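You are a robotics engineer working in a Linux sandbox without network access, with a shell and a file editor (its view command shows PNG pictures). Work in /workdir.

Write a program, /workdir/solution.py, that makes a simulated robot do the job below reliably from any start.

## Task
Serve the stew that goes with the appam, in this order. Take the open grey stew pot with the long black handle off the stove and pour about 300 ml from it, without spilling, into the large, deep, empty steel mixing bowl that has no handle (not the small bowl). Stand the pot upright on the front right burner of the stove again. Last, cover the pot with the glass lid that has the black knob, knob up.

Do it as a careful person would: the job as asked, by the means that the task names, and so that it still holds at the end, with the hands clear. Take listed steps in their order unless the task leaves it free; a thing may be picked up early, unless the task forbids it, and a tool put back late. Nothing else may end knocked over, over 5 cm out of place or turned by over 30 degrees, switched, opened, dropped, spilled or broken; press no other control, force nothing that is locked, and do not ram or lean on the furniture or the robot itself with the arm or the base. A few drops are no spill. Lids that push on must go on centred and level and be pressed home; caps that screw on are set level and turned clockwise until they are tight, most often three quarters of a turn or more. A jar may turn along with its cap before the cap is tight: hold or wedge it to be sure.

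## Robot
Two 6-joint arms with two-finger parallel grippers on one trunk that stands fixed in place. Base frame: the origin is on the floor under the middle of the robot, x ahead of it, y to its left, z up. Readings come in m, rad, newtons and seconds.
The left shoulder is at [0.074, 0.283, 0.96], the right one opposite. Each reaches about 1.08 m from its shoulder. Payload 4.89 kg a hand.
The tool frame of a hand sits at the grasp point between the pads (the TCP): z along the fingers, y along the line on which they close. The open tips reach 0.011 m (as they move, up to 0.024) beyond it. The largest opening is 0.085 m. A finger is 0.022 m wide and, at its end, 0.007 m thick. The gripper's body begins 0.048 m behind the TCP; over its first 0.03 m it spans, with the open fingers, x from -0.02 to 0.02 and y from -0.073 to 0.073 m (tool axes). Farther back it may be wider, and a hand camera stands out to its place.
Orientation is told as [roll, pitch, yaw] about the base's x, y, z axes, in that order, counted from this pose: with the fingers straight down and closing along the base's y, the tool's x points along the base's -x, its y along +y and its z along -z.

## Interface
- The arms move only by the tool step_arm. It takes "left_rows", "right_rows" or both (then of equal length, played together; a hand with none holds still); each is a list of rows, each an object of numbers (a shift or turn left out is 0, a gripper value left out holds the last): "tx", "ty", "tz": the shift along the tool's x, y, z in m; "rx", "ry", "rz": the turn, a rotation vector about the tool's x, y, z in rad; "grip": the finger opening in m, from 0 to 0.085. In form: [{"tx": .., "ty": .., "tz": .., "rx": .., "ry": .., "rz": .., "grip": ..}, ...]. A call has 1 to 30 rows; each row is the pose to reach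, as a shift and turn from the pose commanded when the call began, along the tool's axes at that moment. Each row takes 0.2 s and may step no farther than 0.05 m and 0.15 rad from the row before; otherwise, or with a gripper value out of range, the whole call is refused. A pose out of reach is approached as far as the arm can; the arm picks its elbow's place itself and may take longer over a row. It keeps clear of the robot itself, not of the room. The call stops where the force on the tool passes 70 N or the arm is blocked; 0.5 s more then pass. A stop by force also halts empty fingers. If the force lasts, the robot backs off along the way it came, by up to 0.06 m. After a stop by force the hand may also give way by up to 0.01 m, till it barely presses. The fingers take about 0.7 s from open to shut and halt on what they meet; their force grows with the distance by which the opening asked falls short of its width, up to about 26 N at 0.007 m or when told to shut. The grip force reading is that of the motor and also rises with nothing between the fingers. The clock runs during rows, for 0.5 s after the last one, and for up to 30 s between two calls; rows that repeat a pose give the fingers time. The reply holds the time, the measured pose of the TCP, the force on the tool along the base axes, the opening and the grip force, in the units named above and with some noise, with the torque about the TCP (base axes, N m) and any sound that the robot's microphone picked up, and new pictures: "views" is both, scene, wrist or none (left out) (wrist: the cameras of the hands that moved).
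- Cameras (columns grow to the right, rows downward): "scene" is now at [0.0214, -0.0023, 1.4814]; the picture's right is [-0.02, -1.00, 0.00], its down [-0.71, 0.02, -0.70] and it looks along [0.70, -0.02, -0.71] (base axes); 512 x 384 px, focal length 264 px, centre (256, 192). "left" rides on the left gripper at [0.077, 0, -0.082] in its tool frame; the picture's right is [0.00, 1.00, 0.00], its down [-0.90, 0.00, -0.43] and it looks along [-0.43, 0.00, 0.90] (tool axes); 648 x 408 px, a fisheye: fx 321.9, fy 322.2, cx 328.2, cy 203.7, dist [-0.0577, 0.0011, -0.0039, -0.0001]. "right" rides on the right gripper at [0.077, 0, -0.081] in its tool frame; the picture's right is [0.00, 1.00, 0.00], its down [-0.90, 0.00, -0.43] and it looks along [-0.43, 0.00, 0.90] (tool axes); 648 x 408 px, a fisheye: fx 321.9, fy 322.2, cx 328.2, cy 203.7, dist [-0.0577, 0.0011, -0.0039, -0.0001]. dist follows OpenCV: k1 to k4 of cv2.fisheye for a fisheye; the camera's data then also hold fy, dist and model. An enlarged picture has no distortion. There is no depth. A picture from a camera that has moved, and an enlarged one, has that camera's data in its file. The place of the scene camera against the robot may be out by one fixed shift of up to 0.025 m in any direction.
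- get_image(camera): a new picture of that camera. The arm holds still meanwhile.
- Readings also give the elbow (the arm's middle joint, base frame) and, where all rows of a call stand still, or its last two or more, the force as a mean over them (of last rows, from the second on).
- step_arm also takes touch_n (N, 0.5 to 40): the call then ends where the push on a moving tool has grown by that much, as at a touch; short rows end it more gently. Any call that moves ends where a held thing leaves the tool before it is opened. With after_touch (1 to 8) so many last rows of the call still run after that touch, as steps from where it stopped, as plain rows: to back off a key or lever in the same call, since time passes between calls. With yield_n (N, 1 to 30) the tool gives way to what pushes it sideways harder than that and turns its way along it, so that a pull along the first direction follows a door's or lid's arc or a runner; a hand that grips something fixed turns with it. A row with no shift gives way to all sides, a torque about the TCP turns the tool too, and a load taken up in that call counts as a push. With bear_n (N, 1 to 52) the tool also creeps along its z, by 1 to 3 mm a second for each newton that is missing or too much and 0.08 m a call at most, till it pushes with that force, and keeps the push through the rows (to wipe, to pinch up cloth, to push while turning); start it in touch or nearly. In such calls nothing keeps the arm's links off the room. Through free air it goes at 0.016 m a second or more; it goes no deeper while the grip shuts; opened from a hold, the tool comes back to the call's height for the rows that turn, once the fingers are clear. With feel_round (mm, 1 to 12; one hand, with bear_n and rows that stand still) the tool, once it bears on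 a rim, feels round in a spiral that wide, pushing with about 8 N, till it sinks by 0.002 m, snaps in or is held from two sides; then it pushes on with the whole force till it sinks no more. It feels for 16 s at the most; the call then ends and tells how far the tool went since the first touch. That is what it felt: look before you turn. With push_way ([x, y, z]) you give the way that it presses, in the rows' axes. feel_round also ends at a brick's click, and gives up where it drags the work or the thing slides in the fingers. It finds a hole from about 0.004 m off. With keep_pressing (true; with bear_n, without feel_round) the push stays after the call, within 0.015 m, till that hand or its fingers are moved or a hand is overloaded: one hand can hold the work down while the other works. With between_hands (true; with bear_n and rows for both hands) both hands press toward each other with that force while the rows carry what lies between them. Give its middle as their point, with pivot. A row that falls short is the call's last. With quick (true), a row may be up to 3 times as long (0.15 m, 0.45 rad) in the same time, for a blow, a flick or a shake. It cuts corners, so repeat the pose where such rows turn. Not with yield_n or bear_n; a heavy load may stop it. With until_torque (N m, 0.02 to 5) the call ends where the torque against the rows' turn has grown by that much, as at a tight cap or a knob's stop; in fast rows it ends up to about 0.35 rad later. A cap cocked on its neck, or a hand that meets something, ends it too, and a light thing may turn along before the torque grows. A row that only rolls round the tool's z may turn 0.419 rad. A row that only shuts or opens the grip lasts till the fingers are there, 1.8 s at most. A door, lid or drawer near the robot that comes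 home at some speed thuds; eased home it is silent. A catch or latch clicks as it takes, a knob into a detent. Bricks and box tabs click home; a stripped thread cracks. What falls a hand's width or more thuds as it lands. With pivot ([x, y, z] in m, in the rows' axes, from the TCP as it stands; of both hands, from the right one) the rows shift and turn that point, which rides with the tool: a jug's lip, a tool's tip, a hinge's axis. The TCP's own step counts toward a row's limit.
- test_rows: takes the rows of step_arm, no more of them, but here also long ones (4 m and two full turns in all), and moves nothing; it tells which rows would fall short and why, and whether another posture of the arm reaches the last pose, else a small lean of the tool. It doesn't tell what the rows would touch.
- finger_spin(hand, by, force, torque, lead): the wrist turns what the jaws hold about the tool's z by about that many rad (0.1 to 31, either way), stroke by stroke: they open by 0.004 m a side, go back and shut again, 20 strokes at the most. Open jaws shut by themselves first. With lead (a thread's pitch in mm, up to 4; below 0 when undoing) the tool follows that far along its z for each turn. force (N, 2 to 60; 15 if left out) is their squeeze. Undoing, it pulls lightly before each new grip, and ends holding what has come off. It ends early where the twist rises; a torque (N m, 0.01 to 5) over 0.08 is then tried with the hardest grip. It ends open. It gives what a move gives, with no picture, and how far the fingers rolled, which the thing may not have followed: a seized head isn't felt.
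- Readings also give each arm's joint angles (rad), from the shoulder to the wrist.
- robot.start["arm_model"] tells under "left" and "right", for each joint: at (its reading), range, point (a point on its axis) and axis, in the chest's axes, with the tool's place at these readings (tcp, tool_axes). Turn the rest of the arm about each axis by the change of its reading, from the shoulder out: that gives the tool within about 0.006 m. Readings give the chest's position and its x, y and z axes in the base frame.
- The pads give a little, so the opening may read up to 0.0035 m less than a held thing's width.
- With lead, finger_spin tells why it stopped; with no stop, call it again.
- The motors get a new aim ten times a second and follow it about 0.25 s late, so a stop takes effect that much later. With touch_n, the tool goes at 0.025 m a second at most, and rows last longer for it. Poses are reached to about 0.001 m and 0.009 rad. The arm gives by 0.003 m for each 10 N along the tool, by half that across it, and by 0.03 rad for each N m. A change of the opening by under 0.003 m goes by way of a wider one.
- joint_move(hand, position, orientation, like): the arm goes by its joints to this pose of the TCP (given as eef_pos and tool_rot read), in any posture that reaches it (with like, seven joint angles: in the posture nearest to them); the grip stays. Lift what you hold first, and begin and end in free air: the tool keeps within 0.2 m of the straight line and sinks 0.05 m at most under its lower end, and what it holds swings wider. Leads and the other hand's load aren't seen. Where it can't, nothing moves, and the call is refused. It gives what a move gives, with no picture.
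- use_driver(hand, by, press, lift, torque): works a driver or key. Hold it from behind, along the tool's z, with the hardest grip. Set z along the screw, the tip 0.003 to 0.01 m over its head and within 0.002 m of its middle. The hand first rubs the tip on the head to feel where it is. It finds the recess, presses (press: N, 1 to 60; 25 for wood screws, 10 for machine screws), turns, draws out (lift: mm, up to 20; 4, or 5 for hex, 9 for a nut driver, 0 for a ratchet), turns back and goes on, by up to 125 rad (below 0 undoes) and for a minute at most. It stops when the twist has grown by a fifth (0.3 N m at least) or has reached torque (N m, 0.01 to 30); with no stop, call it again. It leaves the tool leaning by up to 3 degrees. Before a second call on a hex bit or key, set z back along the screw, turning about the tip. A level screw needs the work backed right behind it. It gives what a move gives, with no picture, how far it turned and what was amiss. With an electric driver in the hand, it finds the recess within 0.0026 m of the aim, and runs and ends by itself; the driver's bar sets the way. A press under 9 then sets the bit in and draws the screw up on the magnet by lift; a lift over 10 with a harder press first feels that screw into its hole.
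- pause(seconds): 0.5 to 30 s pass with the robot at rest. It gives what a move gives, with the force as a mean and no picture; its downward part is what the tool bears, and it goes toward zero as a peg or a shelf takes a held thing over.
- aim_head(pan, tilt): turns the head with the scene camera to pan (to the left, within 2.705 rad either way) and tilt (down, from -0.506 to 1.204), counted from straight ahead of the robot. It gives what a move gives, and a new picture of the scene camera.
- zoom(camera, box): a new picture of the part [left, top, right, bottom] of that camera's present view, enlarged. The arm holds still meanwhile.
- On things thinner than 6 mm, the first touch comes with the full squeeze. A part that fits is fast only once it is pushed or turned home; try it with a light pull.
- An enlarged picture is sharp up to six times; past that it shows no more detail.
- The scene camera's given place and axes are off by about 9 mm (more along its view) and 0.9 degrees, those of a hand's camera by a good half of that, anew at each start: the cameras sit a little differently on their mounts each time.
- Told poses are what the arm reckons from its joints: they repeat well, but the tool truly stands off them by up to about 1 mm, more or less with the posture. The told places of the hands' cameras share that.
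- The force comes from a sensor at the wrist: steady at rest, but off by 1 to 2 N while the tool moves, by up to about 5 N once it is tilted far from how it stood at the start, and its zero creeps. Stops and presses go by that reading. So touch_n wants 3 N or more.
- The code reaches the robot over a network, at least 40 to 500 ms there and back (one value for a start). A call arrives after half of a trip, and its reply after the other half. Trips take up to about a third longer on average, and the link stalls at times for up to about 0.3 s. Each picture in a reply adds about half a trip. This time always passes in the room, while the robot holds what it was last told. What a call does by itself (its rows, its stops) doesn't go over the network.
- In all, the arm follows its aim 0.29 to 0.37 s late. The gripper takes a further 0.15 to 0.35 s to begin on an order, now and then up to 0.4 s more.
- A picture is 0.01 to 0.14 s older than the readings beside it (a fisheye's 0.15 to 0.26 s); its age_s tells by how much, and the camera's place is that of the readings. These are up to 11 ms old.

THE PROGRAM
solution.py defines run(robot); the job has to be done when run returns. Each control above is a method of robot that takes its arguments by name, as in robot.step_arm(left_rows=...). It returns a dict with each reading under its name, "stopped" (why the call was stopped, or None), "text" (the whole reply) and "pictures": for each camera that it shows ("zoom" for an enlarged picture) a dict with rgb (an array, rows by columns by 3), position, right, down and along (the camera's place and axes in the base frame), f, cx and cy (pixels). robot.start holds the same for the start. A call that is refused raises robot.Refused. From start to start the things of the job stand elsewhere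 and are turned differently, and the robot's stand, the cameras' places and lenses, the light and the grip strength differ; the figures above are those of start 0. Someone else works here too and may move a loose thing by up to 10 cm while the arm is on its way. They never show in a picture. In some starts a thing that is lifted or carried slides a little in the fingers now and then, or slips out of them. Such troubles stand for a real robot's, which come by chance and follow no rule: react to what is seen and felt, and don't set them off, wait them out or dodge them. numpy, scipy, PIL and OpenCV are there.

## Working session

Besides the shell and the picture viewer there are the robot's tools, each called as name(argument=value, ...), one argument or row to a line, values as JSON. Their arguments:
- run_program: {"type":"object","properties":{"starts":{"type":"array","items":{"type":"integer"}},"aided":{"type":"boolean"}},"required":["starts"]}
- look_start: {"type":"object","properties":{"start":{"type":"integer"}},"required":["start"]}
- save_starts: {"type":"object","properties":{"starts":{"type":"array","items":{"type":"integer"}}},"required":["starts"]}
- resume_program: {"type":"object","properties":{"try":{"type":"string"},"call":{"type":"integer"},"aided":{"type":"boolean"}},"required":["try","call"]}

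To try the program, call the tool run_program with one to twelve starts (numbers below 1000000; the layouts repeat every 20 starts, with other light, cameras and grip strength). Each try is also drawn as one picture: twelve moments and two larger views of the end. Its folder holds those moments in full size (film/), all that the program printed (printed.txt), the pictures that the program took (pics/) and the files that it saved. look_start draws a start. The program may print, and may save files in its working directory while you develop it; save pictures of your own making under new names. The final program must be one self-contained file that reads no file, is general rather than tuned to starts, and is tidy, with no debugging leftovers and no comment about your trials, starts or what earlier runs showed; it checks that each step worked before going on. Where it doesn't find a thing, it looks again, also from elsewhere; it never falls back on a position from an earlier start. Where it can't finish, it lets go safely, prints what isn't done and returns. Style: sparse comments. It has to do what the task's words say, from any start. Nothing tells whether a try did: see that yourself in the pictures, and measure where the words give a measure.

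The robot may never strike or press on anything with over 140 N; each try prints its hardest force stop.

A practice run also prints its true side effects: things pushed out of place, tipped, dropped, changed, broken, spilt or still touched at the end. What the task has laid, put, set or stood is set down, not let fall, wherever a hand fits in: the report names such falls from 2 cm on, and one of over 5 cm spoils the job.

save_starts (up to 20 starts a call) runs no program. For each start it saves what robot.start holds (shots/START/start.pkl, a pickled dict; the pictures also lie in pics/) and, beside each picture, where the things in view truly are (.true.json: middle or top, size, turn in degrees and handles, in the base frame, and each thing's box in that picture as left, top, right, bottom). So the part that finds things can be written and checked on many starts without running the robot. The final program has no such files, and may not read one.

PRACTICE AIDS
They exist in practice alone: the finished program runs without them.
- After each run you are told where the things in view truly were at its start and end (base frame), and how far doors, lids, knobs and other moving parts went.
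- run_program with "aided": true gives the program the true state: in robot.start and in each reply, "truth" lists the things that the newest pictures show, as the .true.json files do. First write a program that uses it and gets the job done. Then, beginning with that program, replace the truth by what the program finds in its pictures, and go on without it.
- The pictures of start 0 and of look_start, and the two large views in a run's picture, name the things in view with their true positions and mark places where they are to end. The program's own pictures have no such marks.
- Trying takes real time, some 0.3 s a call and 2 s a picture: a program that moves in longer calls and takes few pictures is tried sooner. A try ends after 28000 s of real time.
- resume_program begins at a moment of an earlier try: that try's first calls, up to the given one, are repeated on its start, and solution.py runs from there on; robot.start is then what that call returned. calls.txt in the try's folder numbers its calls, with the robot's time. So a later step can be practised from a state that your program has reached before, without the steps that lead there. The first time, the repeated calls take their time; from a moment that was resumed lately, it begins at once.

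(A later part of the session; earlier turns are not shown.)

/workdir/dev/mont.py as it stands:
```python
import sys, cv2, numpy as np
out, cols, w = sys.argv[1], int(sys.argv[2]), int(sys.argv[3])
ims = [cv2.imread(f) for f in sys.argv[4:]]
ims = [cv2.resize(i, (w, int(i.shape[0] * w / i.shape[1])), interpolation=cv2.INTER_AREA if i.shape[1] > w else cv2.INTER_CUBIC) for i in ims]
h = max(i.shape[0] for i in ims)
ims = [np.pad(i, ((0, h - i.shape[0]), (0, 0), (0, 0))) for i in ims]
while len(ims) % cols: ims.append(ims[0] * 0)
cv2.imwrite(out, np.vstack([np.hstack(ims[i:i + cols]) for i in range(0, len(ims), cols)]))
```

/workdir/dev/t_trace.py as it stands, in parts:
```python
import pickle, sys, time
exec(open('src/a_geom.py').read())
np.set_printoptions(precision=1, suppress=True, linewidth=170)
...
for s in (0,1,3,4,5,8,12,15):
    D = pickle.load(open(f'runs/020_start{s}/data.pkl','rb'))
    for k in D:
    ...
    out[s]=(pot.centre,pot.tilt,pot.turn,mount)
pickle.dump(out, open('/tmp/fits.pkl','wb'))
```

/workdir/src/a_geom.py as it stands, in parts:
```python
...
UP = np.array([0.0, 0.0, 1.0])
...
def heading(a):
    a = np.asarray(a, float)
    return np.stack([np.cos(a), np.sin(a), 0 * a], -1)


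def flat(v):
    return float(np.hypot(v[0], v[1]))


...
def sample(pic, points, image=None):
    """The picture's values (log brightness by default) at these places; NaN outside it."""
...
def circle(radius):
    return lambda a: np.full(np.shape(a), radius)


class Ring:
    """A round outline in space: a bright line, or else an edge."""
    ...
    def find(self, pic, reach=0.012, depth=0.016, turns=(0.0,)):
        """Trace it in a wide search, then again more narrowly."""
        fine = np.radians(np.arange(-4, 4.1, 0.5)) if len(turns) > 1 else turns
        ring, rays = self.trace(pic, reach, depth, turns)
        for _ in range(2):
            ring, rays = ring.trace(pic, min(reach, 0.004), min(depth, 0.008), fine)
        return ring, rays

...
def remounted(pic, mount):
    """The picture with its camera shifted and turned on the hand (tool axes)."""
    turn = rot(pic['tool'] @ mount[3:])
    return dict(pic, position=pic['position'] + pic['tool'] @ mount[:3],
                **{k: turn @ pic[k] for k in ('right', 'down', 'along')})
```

View /tmp/m.png

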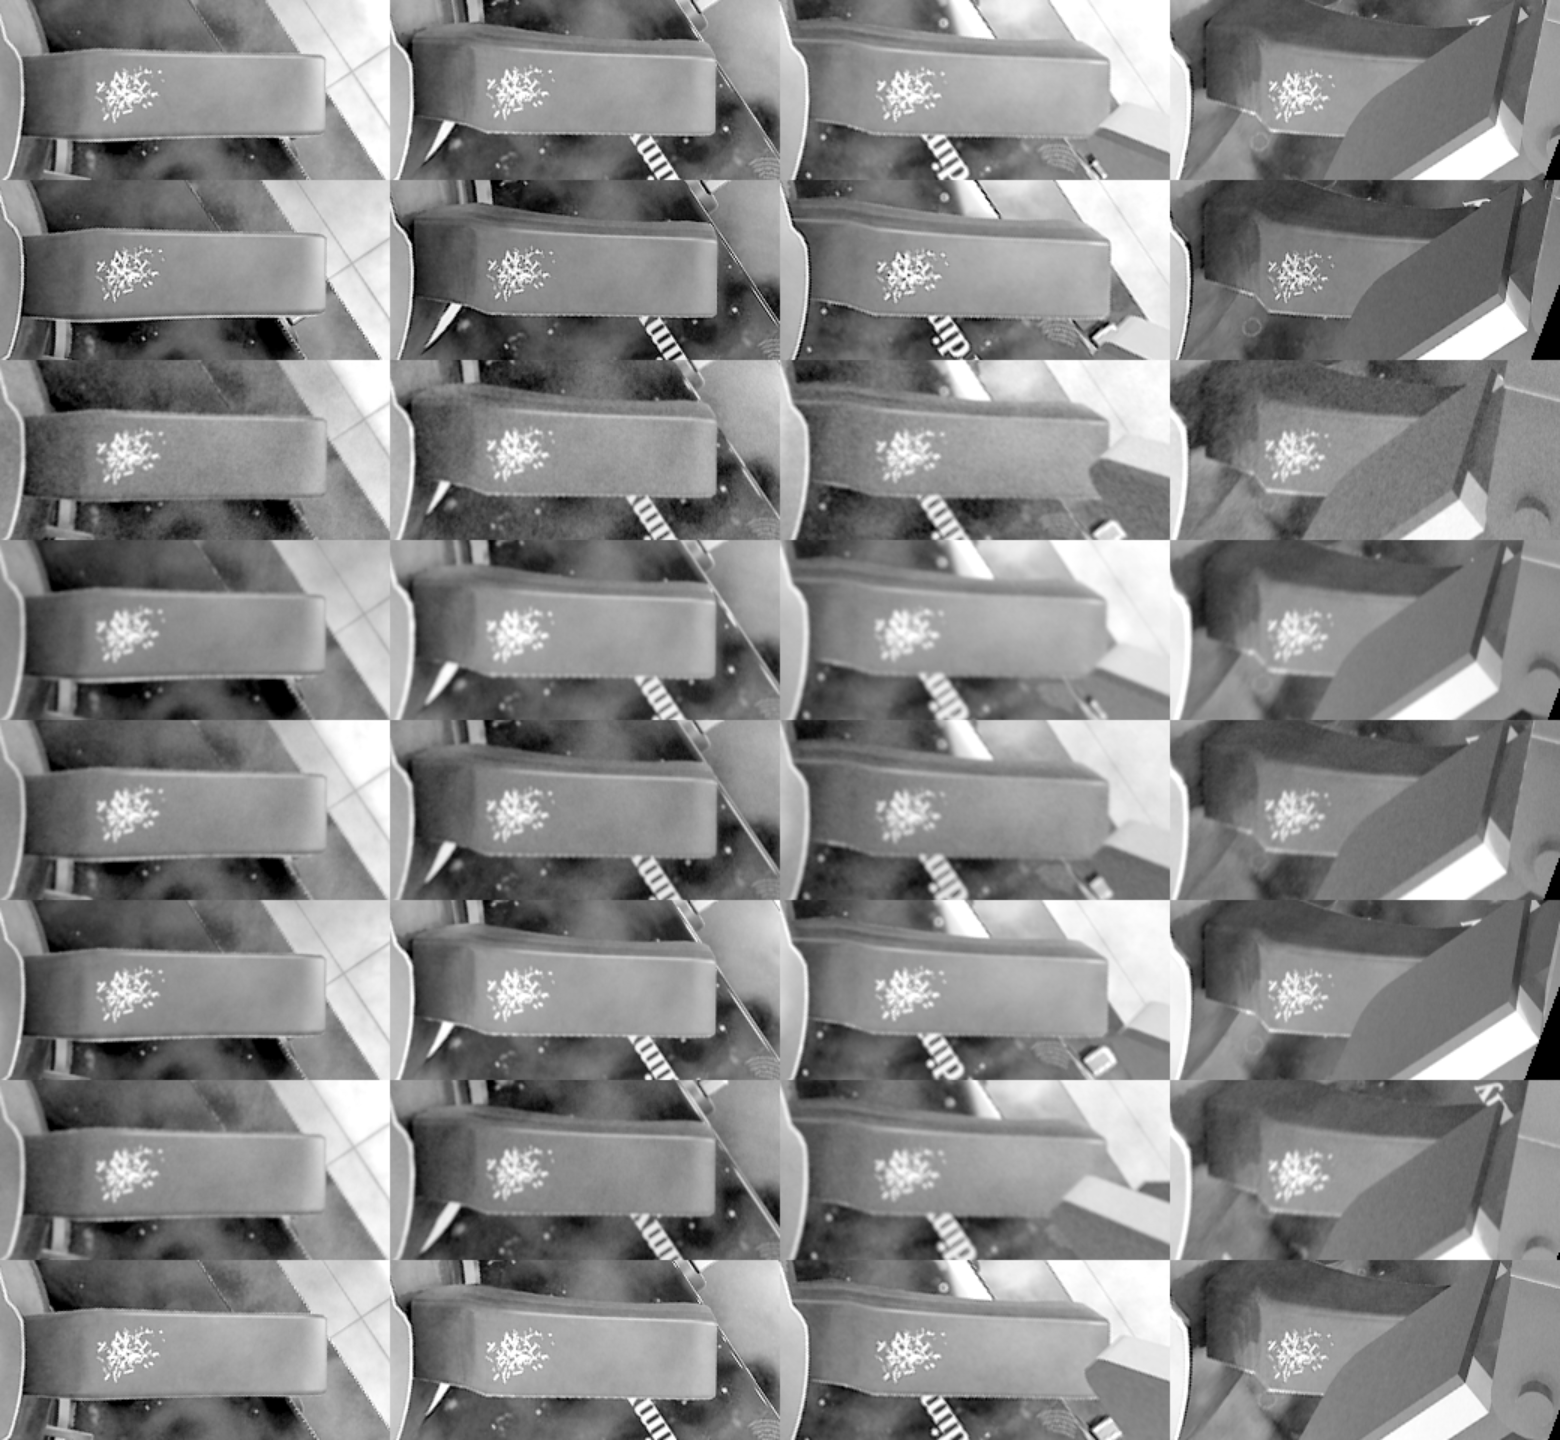

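```bash
cd /workdir; cat > dev/t_handle.py <<'E'
import pickle, sys, time
exec(open('src/a_geom.py').read())
np.set_printoptions(precision=2, suppress=True, linewidth=170)
F = pickle.load(open('/tmp/fits.pkl','rb'))
def handle_scores(pot, pic):
    along, across = np.arange(0.115, 0.18, 0.001), np.arange(-0.02, 0.0201, 0.0005)
    scores = []
    for a in pot.turn + np.radians(5.9) + np.arange(6) * np.pi / 3:
        strip = pot.centre - 0.003 * UP + along[:, None, None] * heading(a) + across[:, None] * heading(a + np.pi / 2)
        slope = np.nan_to_num(gaussian_filter(sample(pic, strip), 1.5, order=(0, 1)))
        edge = np.abs(np.median(slope, 0))
        scores.append(min(edge[5:24].max(), edge[-24:-5].max()))
    return np.array(scores)
rows=[]
for s in (0,1,3,4,5,8,12,15):
    D = pickle.load(open(f'runs/020_start{s}/data.pkl','rb'))
    for k in D:
        if D[k]['tool'] is not None: D[k]['tool'] = D[k]['tool'][1]
    c,tilt,turn,mount = F[s]
    pot = Ring(c, lug_profile, turn=turn, tilt=tilt)
    print(s, *[handle_scores(pot, remounted(D[k], mount))*10 for k in ('top-90','top0','top90')])
    Bt = [np.array(x['centre']) for x in D['side']['truth'] if x['name']=='burner head']
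    Bt = min(Bt, key=lambda b: flat(b-c)); Bt[2]=0.899
    row=[]
    for k in ('top-90','top0','top90','side'):
        pic = remounted(D[k], mount)
        g = np.arange(-0.12,0.12,0.0008)
        v = sample(pic, Bt + np.stack(np.broadcast_arrays(-g[:,None], -g[None,:], 0),-1))
        im = cv2.cvtColor(np.clip((np.nan_to_num(v)-2.8)*100,0,255).astype(np.uint8), cv2.COLOR_GRAY2BGR)
        for a in np.arange(0,360,10): cv2.circle(im, (int(150+0.09/0.0008*np.cos(np.radians(a))), int(150+0.09/0.0008*np.sin(np.radians(a)))), 1, (0,0,255), -1)
        row.append(im)
        if k in ('side','top0'):
            ring, rays = Ring(c - 0.131*UP, circle(0.09)).find(pic, reach=0.025, depth=0)
            print('    ', k, (ring.centre-Bt)*1000, round(ring.seen,2))
    rows.append(np.hstack(row))
cv2.imwrite('/tmp/m.png', np.vstack(rows[:4]))
E
python dev/t_handle.py
```

```text
0 [0.16 0.1  1.18 0.1  0.08 0.05] [0.09 0.09 0.77 0.06 0.18 0.09] [0.11 0.08 0.6  0.1  0.   0.09]
     top0 [-6.02 -0.49 10.29] 0.33
     side [-4.78 -0.97 -4.8 ] 0.41
1 [0.11 0.09 1.38 0.09 0.05 0.06] [0.09 0.13 0.75 0.09 0.17 0.1 ] [0.07 0.06 0.54 0.1  0.   0.08]
     top0 [ -3.95  -0.48 -20.48] 0.33
     side [-3.76  0.23 -9.73] 0.43
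3 [0.16 0.11 1.29 0.05 0.09 0.12] [0.04 0.08 0.81 0.08 0.08 0.11] [0.08 0.15 0.65 0.11 0.   0.05]
     top0 [-5.64 -1.66  3.17] 0.35
     side [-5.35 -1.86 -4.44] 0.43
4 [0.14 0.08 1.2  0.05 0.05 0.09] [0.08 0.1  0.71 0.04 0.27 0.09] [0.05 0.09 0.52 0.13 0.   0.08]
     top0 [-8.32 -2.67 22.55] 0.32
     side [-1.78 -3.56 -5.63] 0.33
5 [0.13 0.12 1.21 0.09 0.07 0.07] [0.06 0.09 0.74 0.05 0.26 0.13] [0.06 0.09 0.52 0.09 0.   0.08]
     top0 [-10.17  -0.27  23.25] 0.33
     side [-6.68 -0.28 -1.53] 0.36
8 [0.18 0.1  1.2  0.1  0.07 0.06] [0.08 0.07 0.72 0.05 0.13 0.11] [0.07 0.1  0.61 0.12 0.   0.09]
     top0 [-3.55 -1.14 23.15] 0.28
     side [-4.8   1.94 -2.54] 0.42
12 [0.33 0.13 1.13 0.1  0.05 0.05] [0.1  0.08 0.72 0.04 0.17 0.1 ] [0.05 0.11 0.56 0.09 0.   0.09]
     top0 [-6.73 -0.84  5.51] 0.29
     side [-10.85  -1.19   4.31] 0.43
15 [0.18 0.07 1.38 0.11 0.05 0.06] [0.1  0.09 0.74 0.09 0.13 0.16] [0.12 0.08 0.6  0.08 0.   0.07]
     top0 [  0.76  -4.55 -33.75] 0.31
     side [-5.4   0.18 -0.94] 0.41
```

View /tmp/m.png

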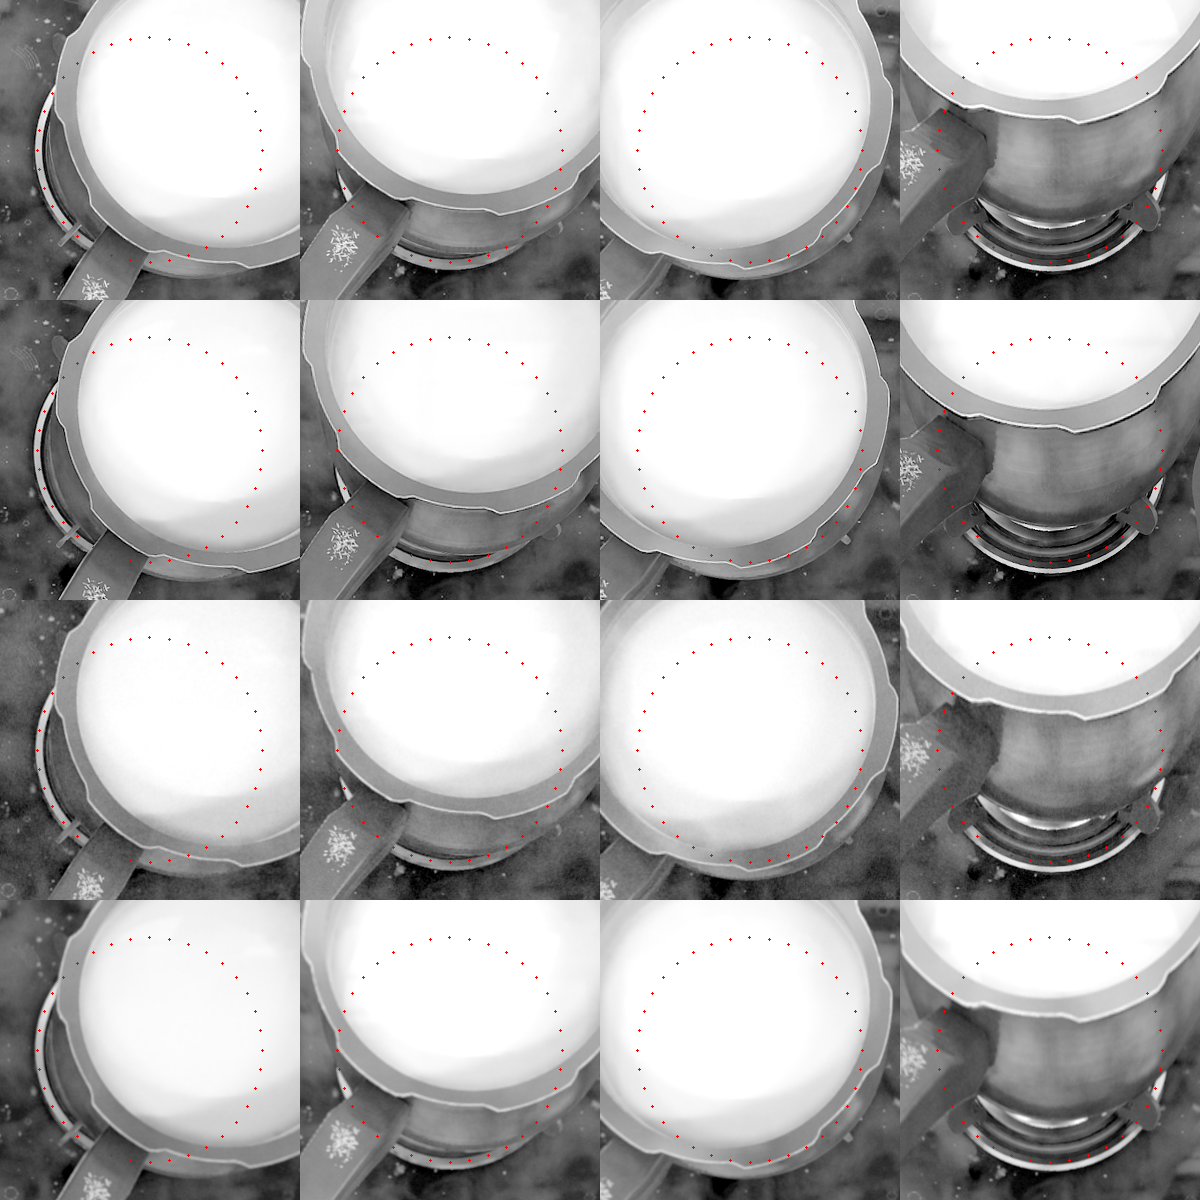

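```bash
cd /workdir; cat > dev/t_burner.py <<'E'
import pickle, sys, time
exec(open('src/a_geom.py').read())
np.set_printoptions(precision=1, suppress=True, linewidth=170)
F = pickle.load(open('/tmp/fits.pkl','rb'))
def burner_under(pot, pics, R, dz):
    shifts = np.arange(-0.04, 0.0401, 0.001)
    centres = pot.centre + np.stack(np.meshgrid(shifts, shifts, -dz), -1).reshape(-1, 1, 3)
    ways = heading(np.radians(np.arange(0, 360, 5)))
    score = 0
    for pic in pics:
        inner, ring, outer = (sample(pic, centres + (R + d) * ways) for d in (-0.0045, 0, 0.0045))
        score += np.nan_to_num(ring - np.maximum(inner, outer)).clip(0, 0.6).mean(1) / len(pics)
    far = np.linalg.norm(centres[:,0]-centres[score.argmax(),0],axis=1)>0.012
    return centres[score.argmax(), 0], score.max(), score[far].max()
Ds={}
for s in (0,1,3,4,5,8,12,15):
    D = Ds[s] = pickle.load(open(f'runs/020_start{s}/data.pkl','rb'))
    for k in D:
        if D[k]['tool'] is not None: D[k]['tool'] = D[k]['tool'][1]
for R in (0.091,0.093,0.095):
  for dz in (0.13,0.134):
    print(R,dz)
    for s in Ds:
        D=Ds[s]; c,tilt,turn,mount = F[s]
        pot = Ring(c, lug_profile, turn=turn, tilt=tilt)
        Bt = [np.array(x['centre']) for x in D['side']['truth'] if x['name']=='burner head']
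        Bt = min(Bt, key=lambda b: flat(b-c))
        b, sc, sc2 = burner_under(pot, [remounted(D[k], mount) for k in ('top-90','top0','top90','side')], R, dz)
        print('  ', ((b-Bt)*1000)[:2], round(sc,3), round(sc2,3), end='')
    print()
E
python dev/t_burner.py
```

```text
0.091 0.13
   [-3.5 -0.8] 0.087 0.058   [-3.7 -1. ] 0.092 0.054   [-2.3 -2.3] 0.098 0.045   [-2.3 -1.2] 0.094 0.056   [-3.1  0.1] 0.11 0.054   [-1.9 -0.5] 0.092 0.052   [-4.5 -1.8] 0.093 0.055   [-3.5 -0.6] 0.088 0.046
0.091 0.134
   [-0.5 -1.8] 0.1 0.056   [-1.7 -1. ] 0.108 0.056   [-0.3 -2.3] 0.106 0.044   [-0.3 -1.2] 0.106 0.053   [-2.1  0.1] 0.107 0.046   [0.1 0.5] 0.1 0.047   [-2.5 -1.8] 0.099 0.05   [-0.5 -0.6] 0.1 0.042
0.093 0.13
   [-0.5 -3.8] 0.087 0.059   [-2.7 -3. ] 0.092 0.055   [-0.3 -3.3] 0.087 0.044   [-0.3 -3.2] 0.087 0.057   [-2.1 -1.9] 0.1 0.05   [ 1.1 -1.5] 0.085 0.052   [-2.5 -3.8] 0.081 0.052   [-1.5 -2.6] 0.083 0.047
0.093 0.134
   [ 1.5 -1.8] 0.104 0.053   [ 0.3 -1. ] 0.106 0.053   [ 1.7 -3.3] 0.099 0.043   [ 0.7 -3.2] 0.097 0.052   [-0.1 -0.9] 0.106 0.046   [ 2.1 -0.5] 0.098 0.044   [-0.5 -2.8] 0.092 0.053   [ 1.5 -0.6] 0.097 0.042
0.095 0.13
   [ 1.5 -4.8] 0.085 0.058   [ 0.3 -3. ] 0.087 0.053   [ 0.7 -5.3] 0.083 0.043   [ 1.7 -6.2] 0.08 0.056   [-0.1 -2.9] 0.095 0.051   [ 2.1 -3.5] 0.083 0.052   [ 0.5 -5.8] 0.078 0.053   [ 0.5 -3.6] 0.077 0.046
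0.095 0.134
   [ 2.5 -4.8] 0.093 0.054   [ 1.3 -3. ] 0.095 0.055   [ 2.7 -5.3] 0.089 0.043   [ 2.7 -5.2] 0.083 0.053   [ 1.9 -2.9] 0.092 0.048   [ 3.1 -3.5] 0.085 0.046   [ 0.5 -4.8] 0.087 0.051   [ 3.5 -2.6] 0.083 0.045
```

```bash
cd /workdir; python dev/mont.py /tmp/m.png 3 640 /tmp/d/{0,3,5,12}_{rsurvey,lsurvey,watch}.png; python dev/mont.py /tmp/m2.png 4 420 /tmp/d/{0,1,3,4,5,8,12,15}_lid.png /tmp/d/{0,1,3,4,5,8,12,15}_bowl.png
```

```text
(no output)
```

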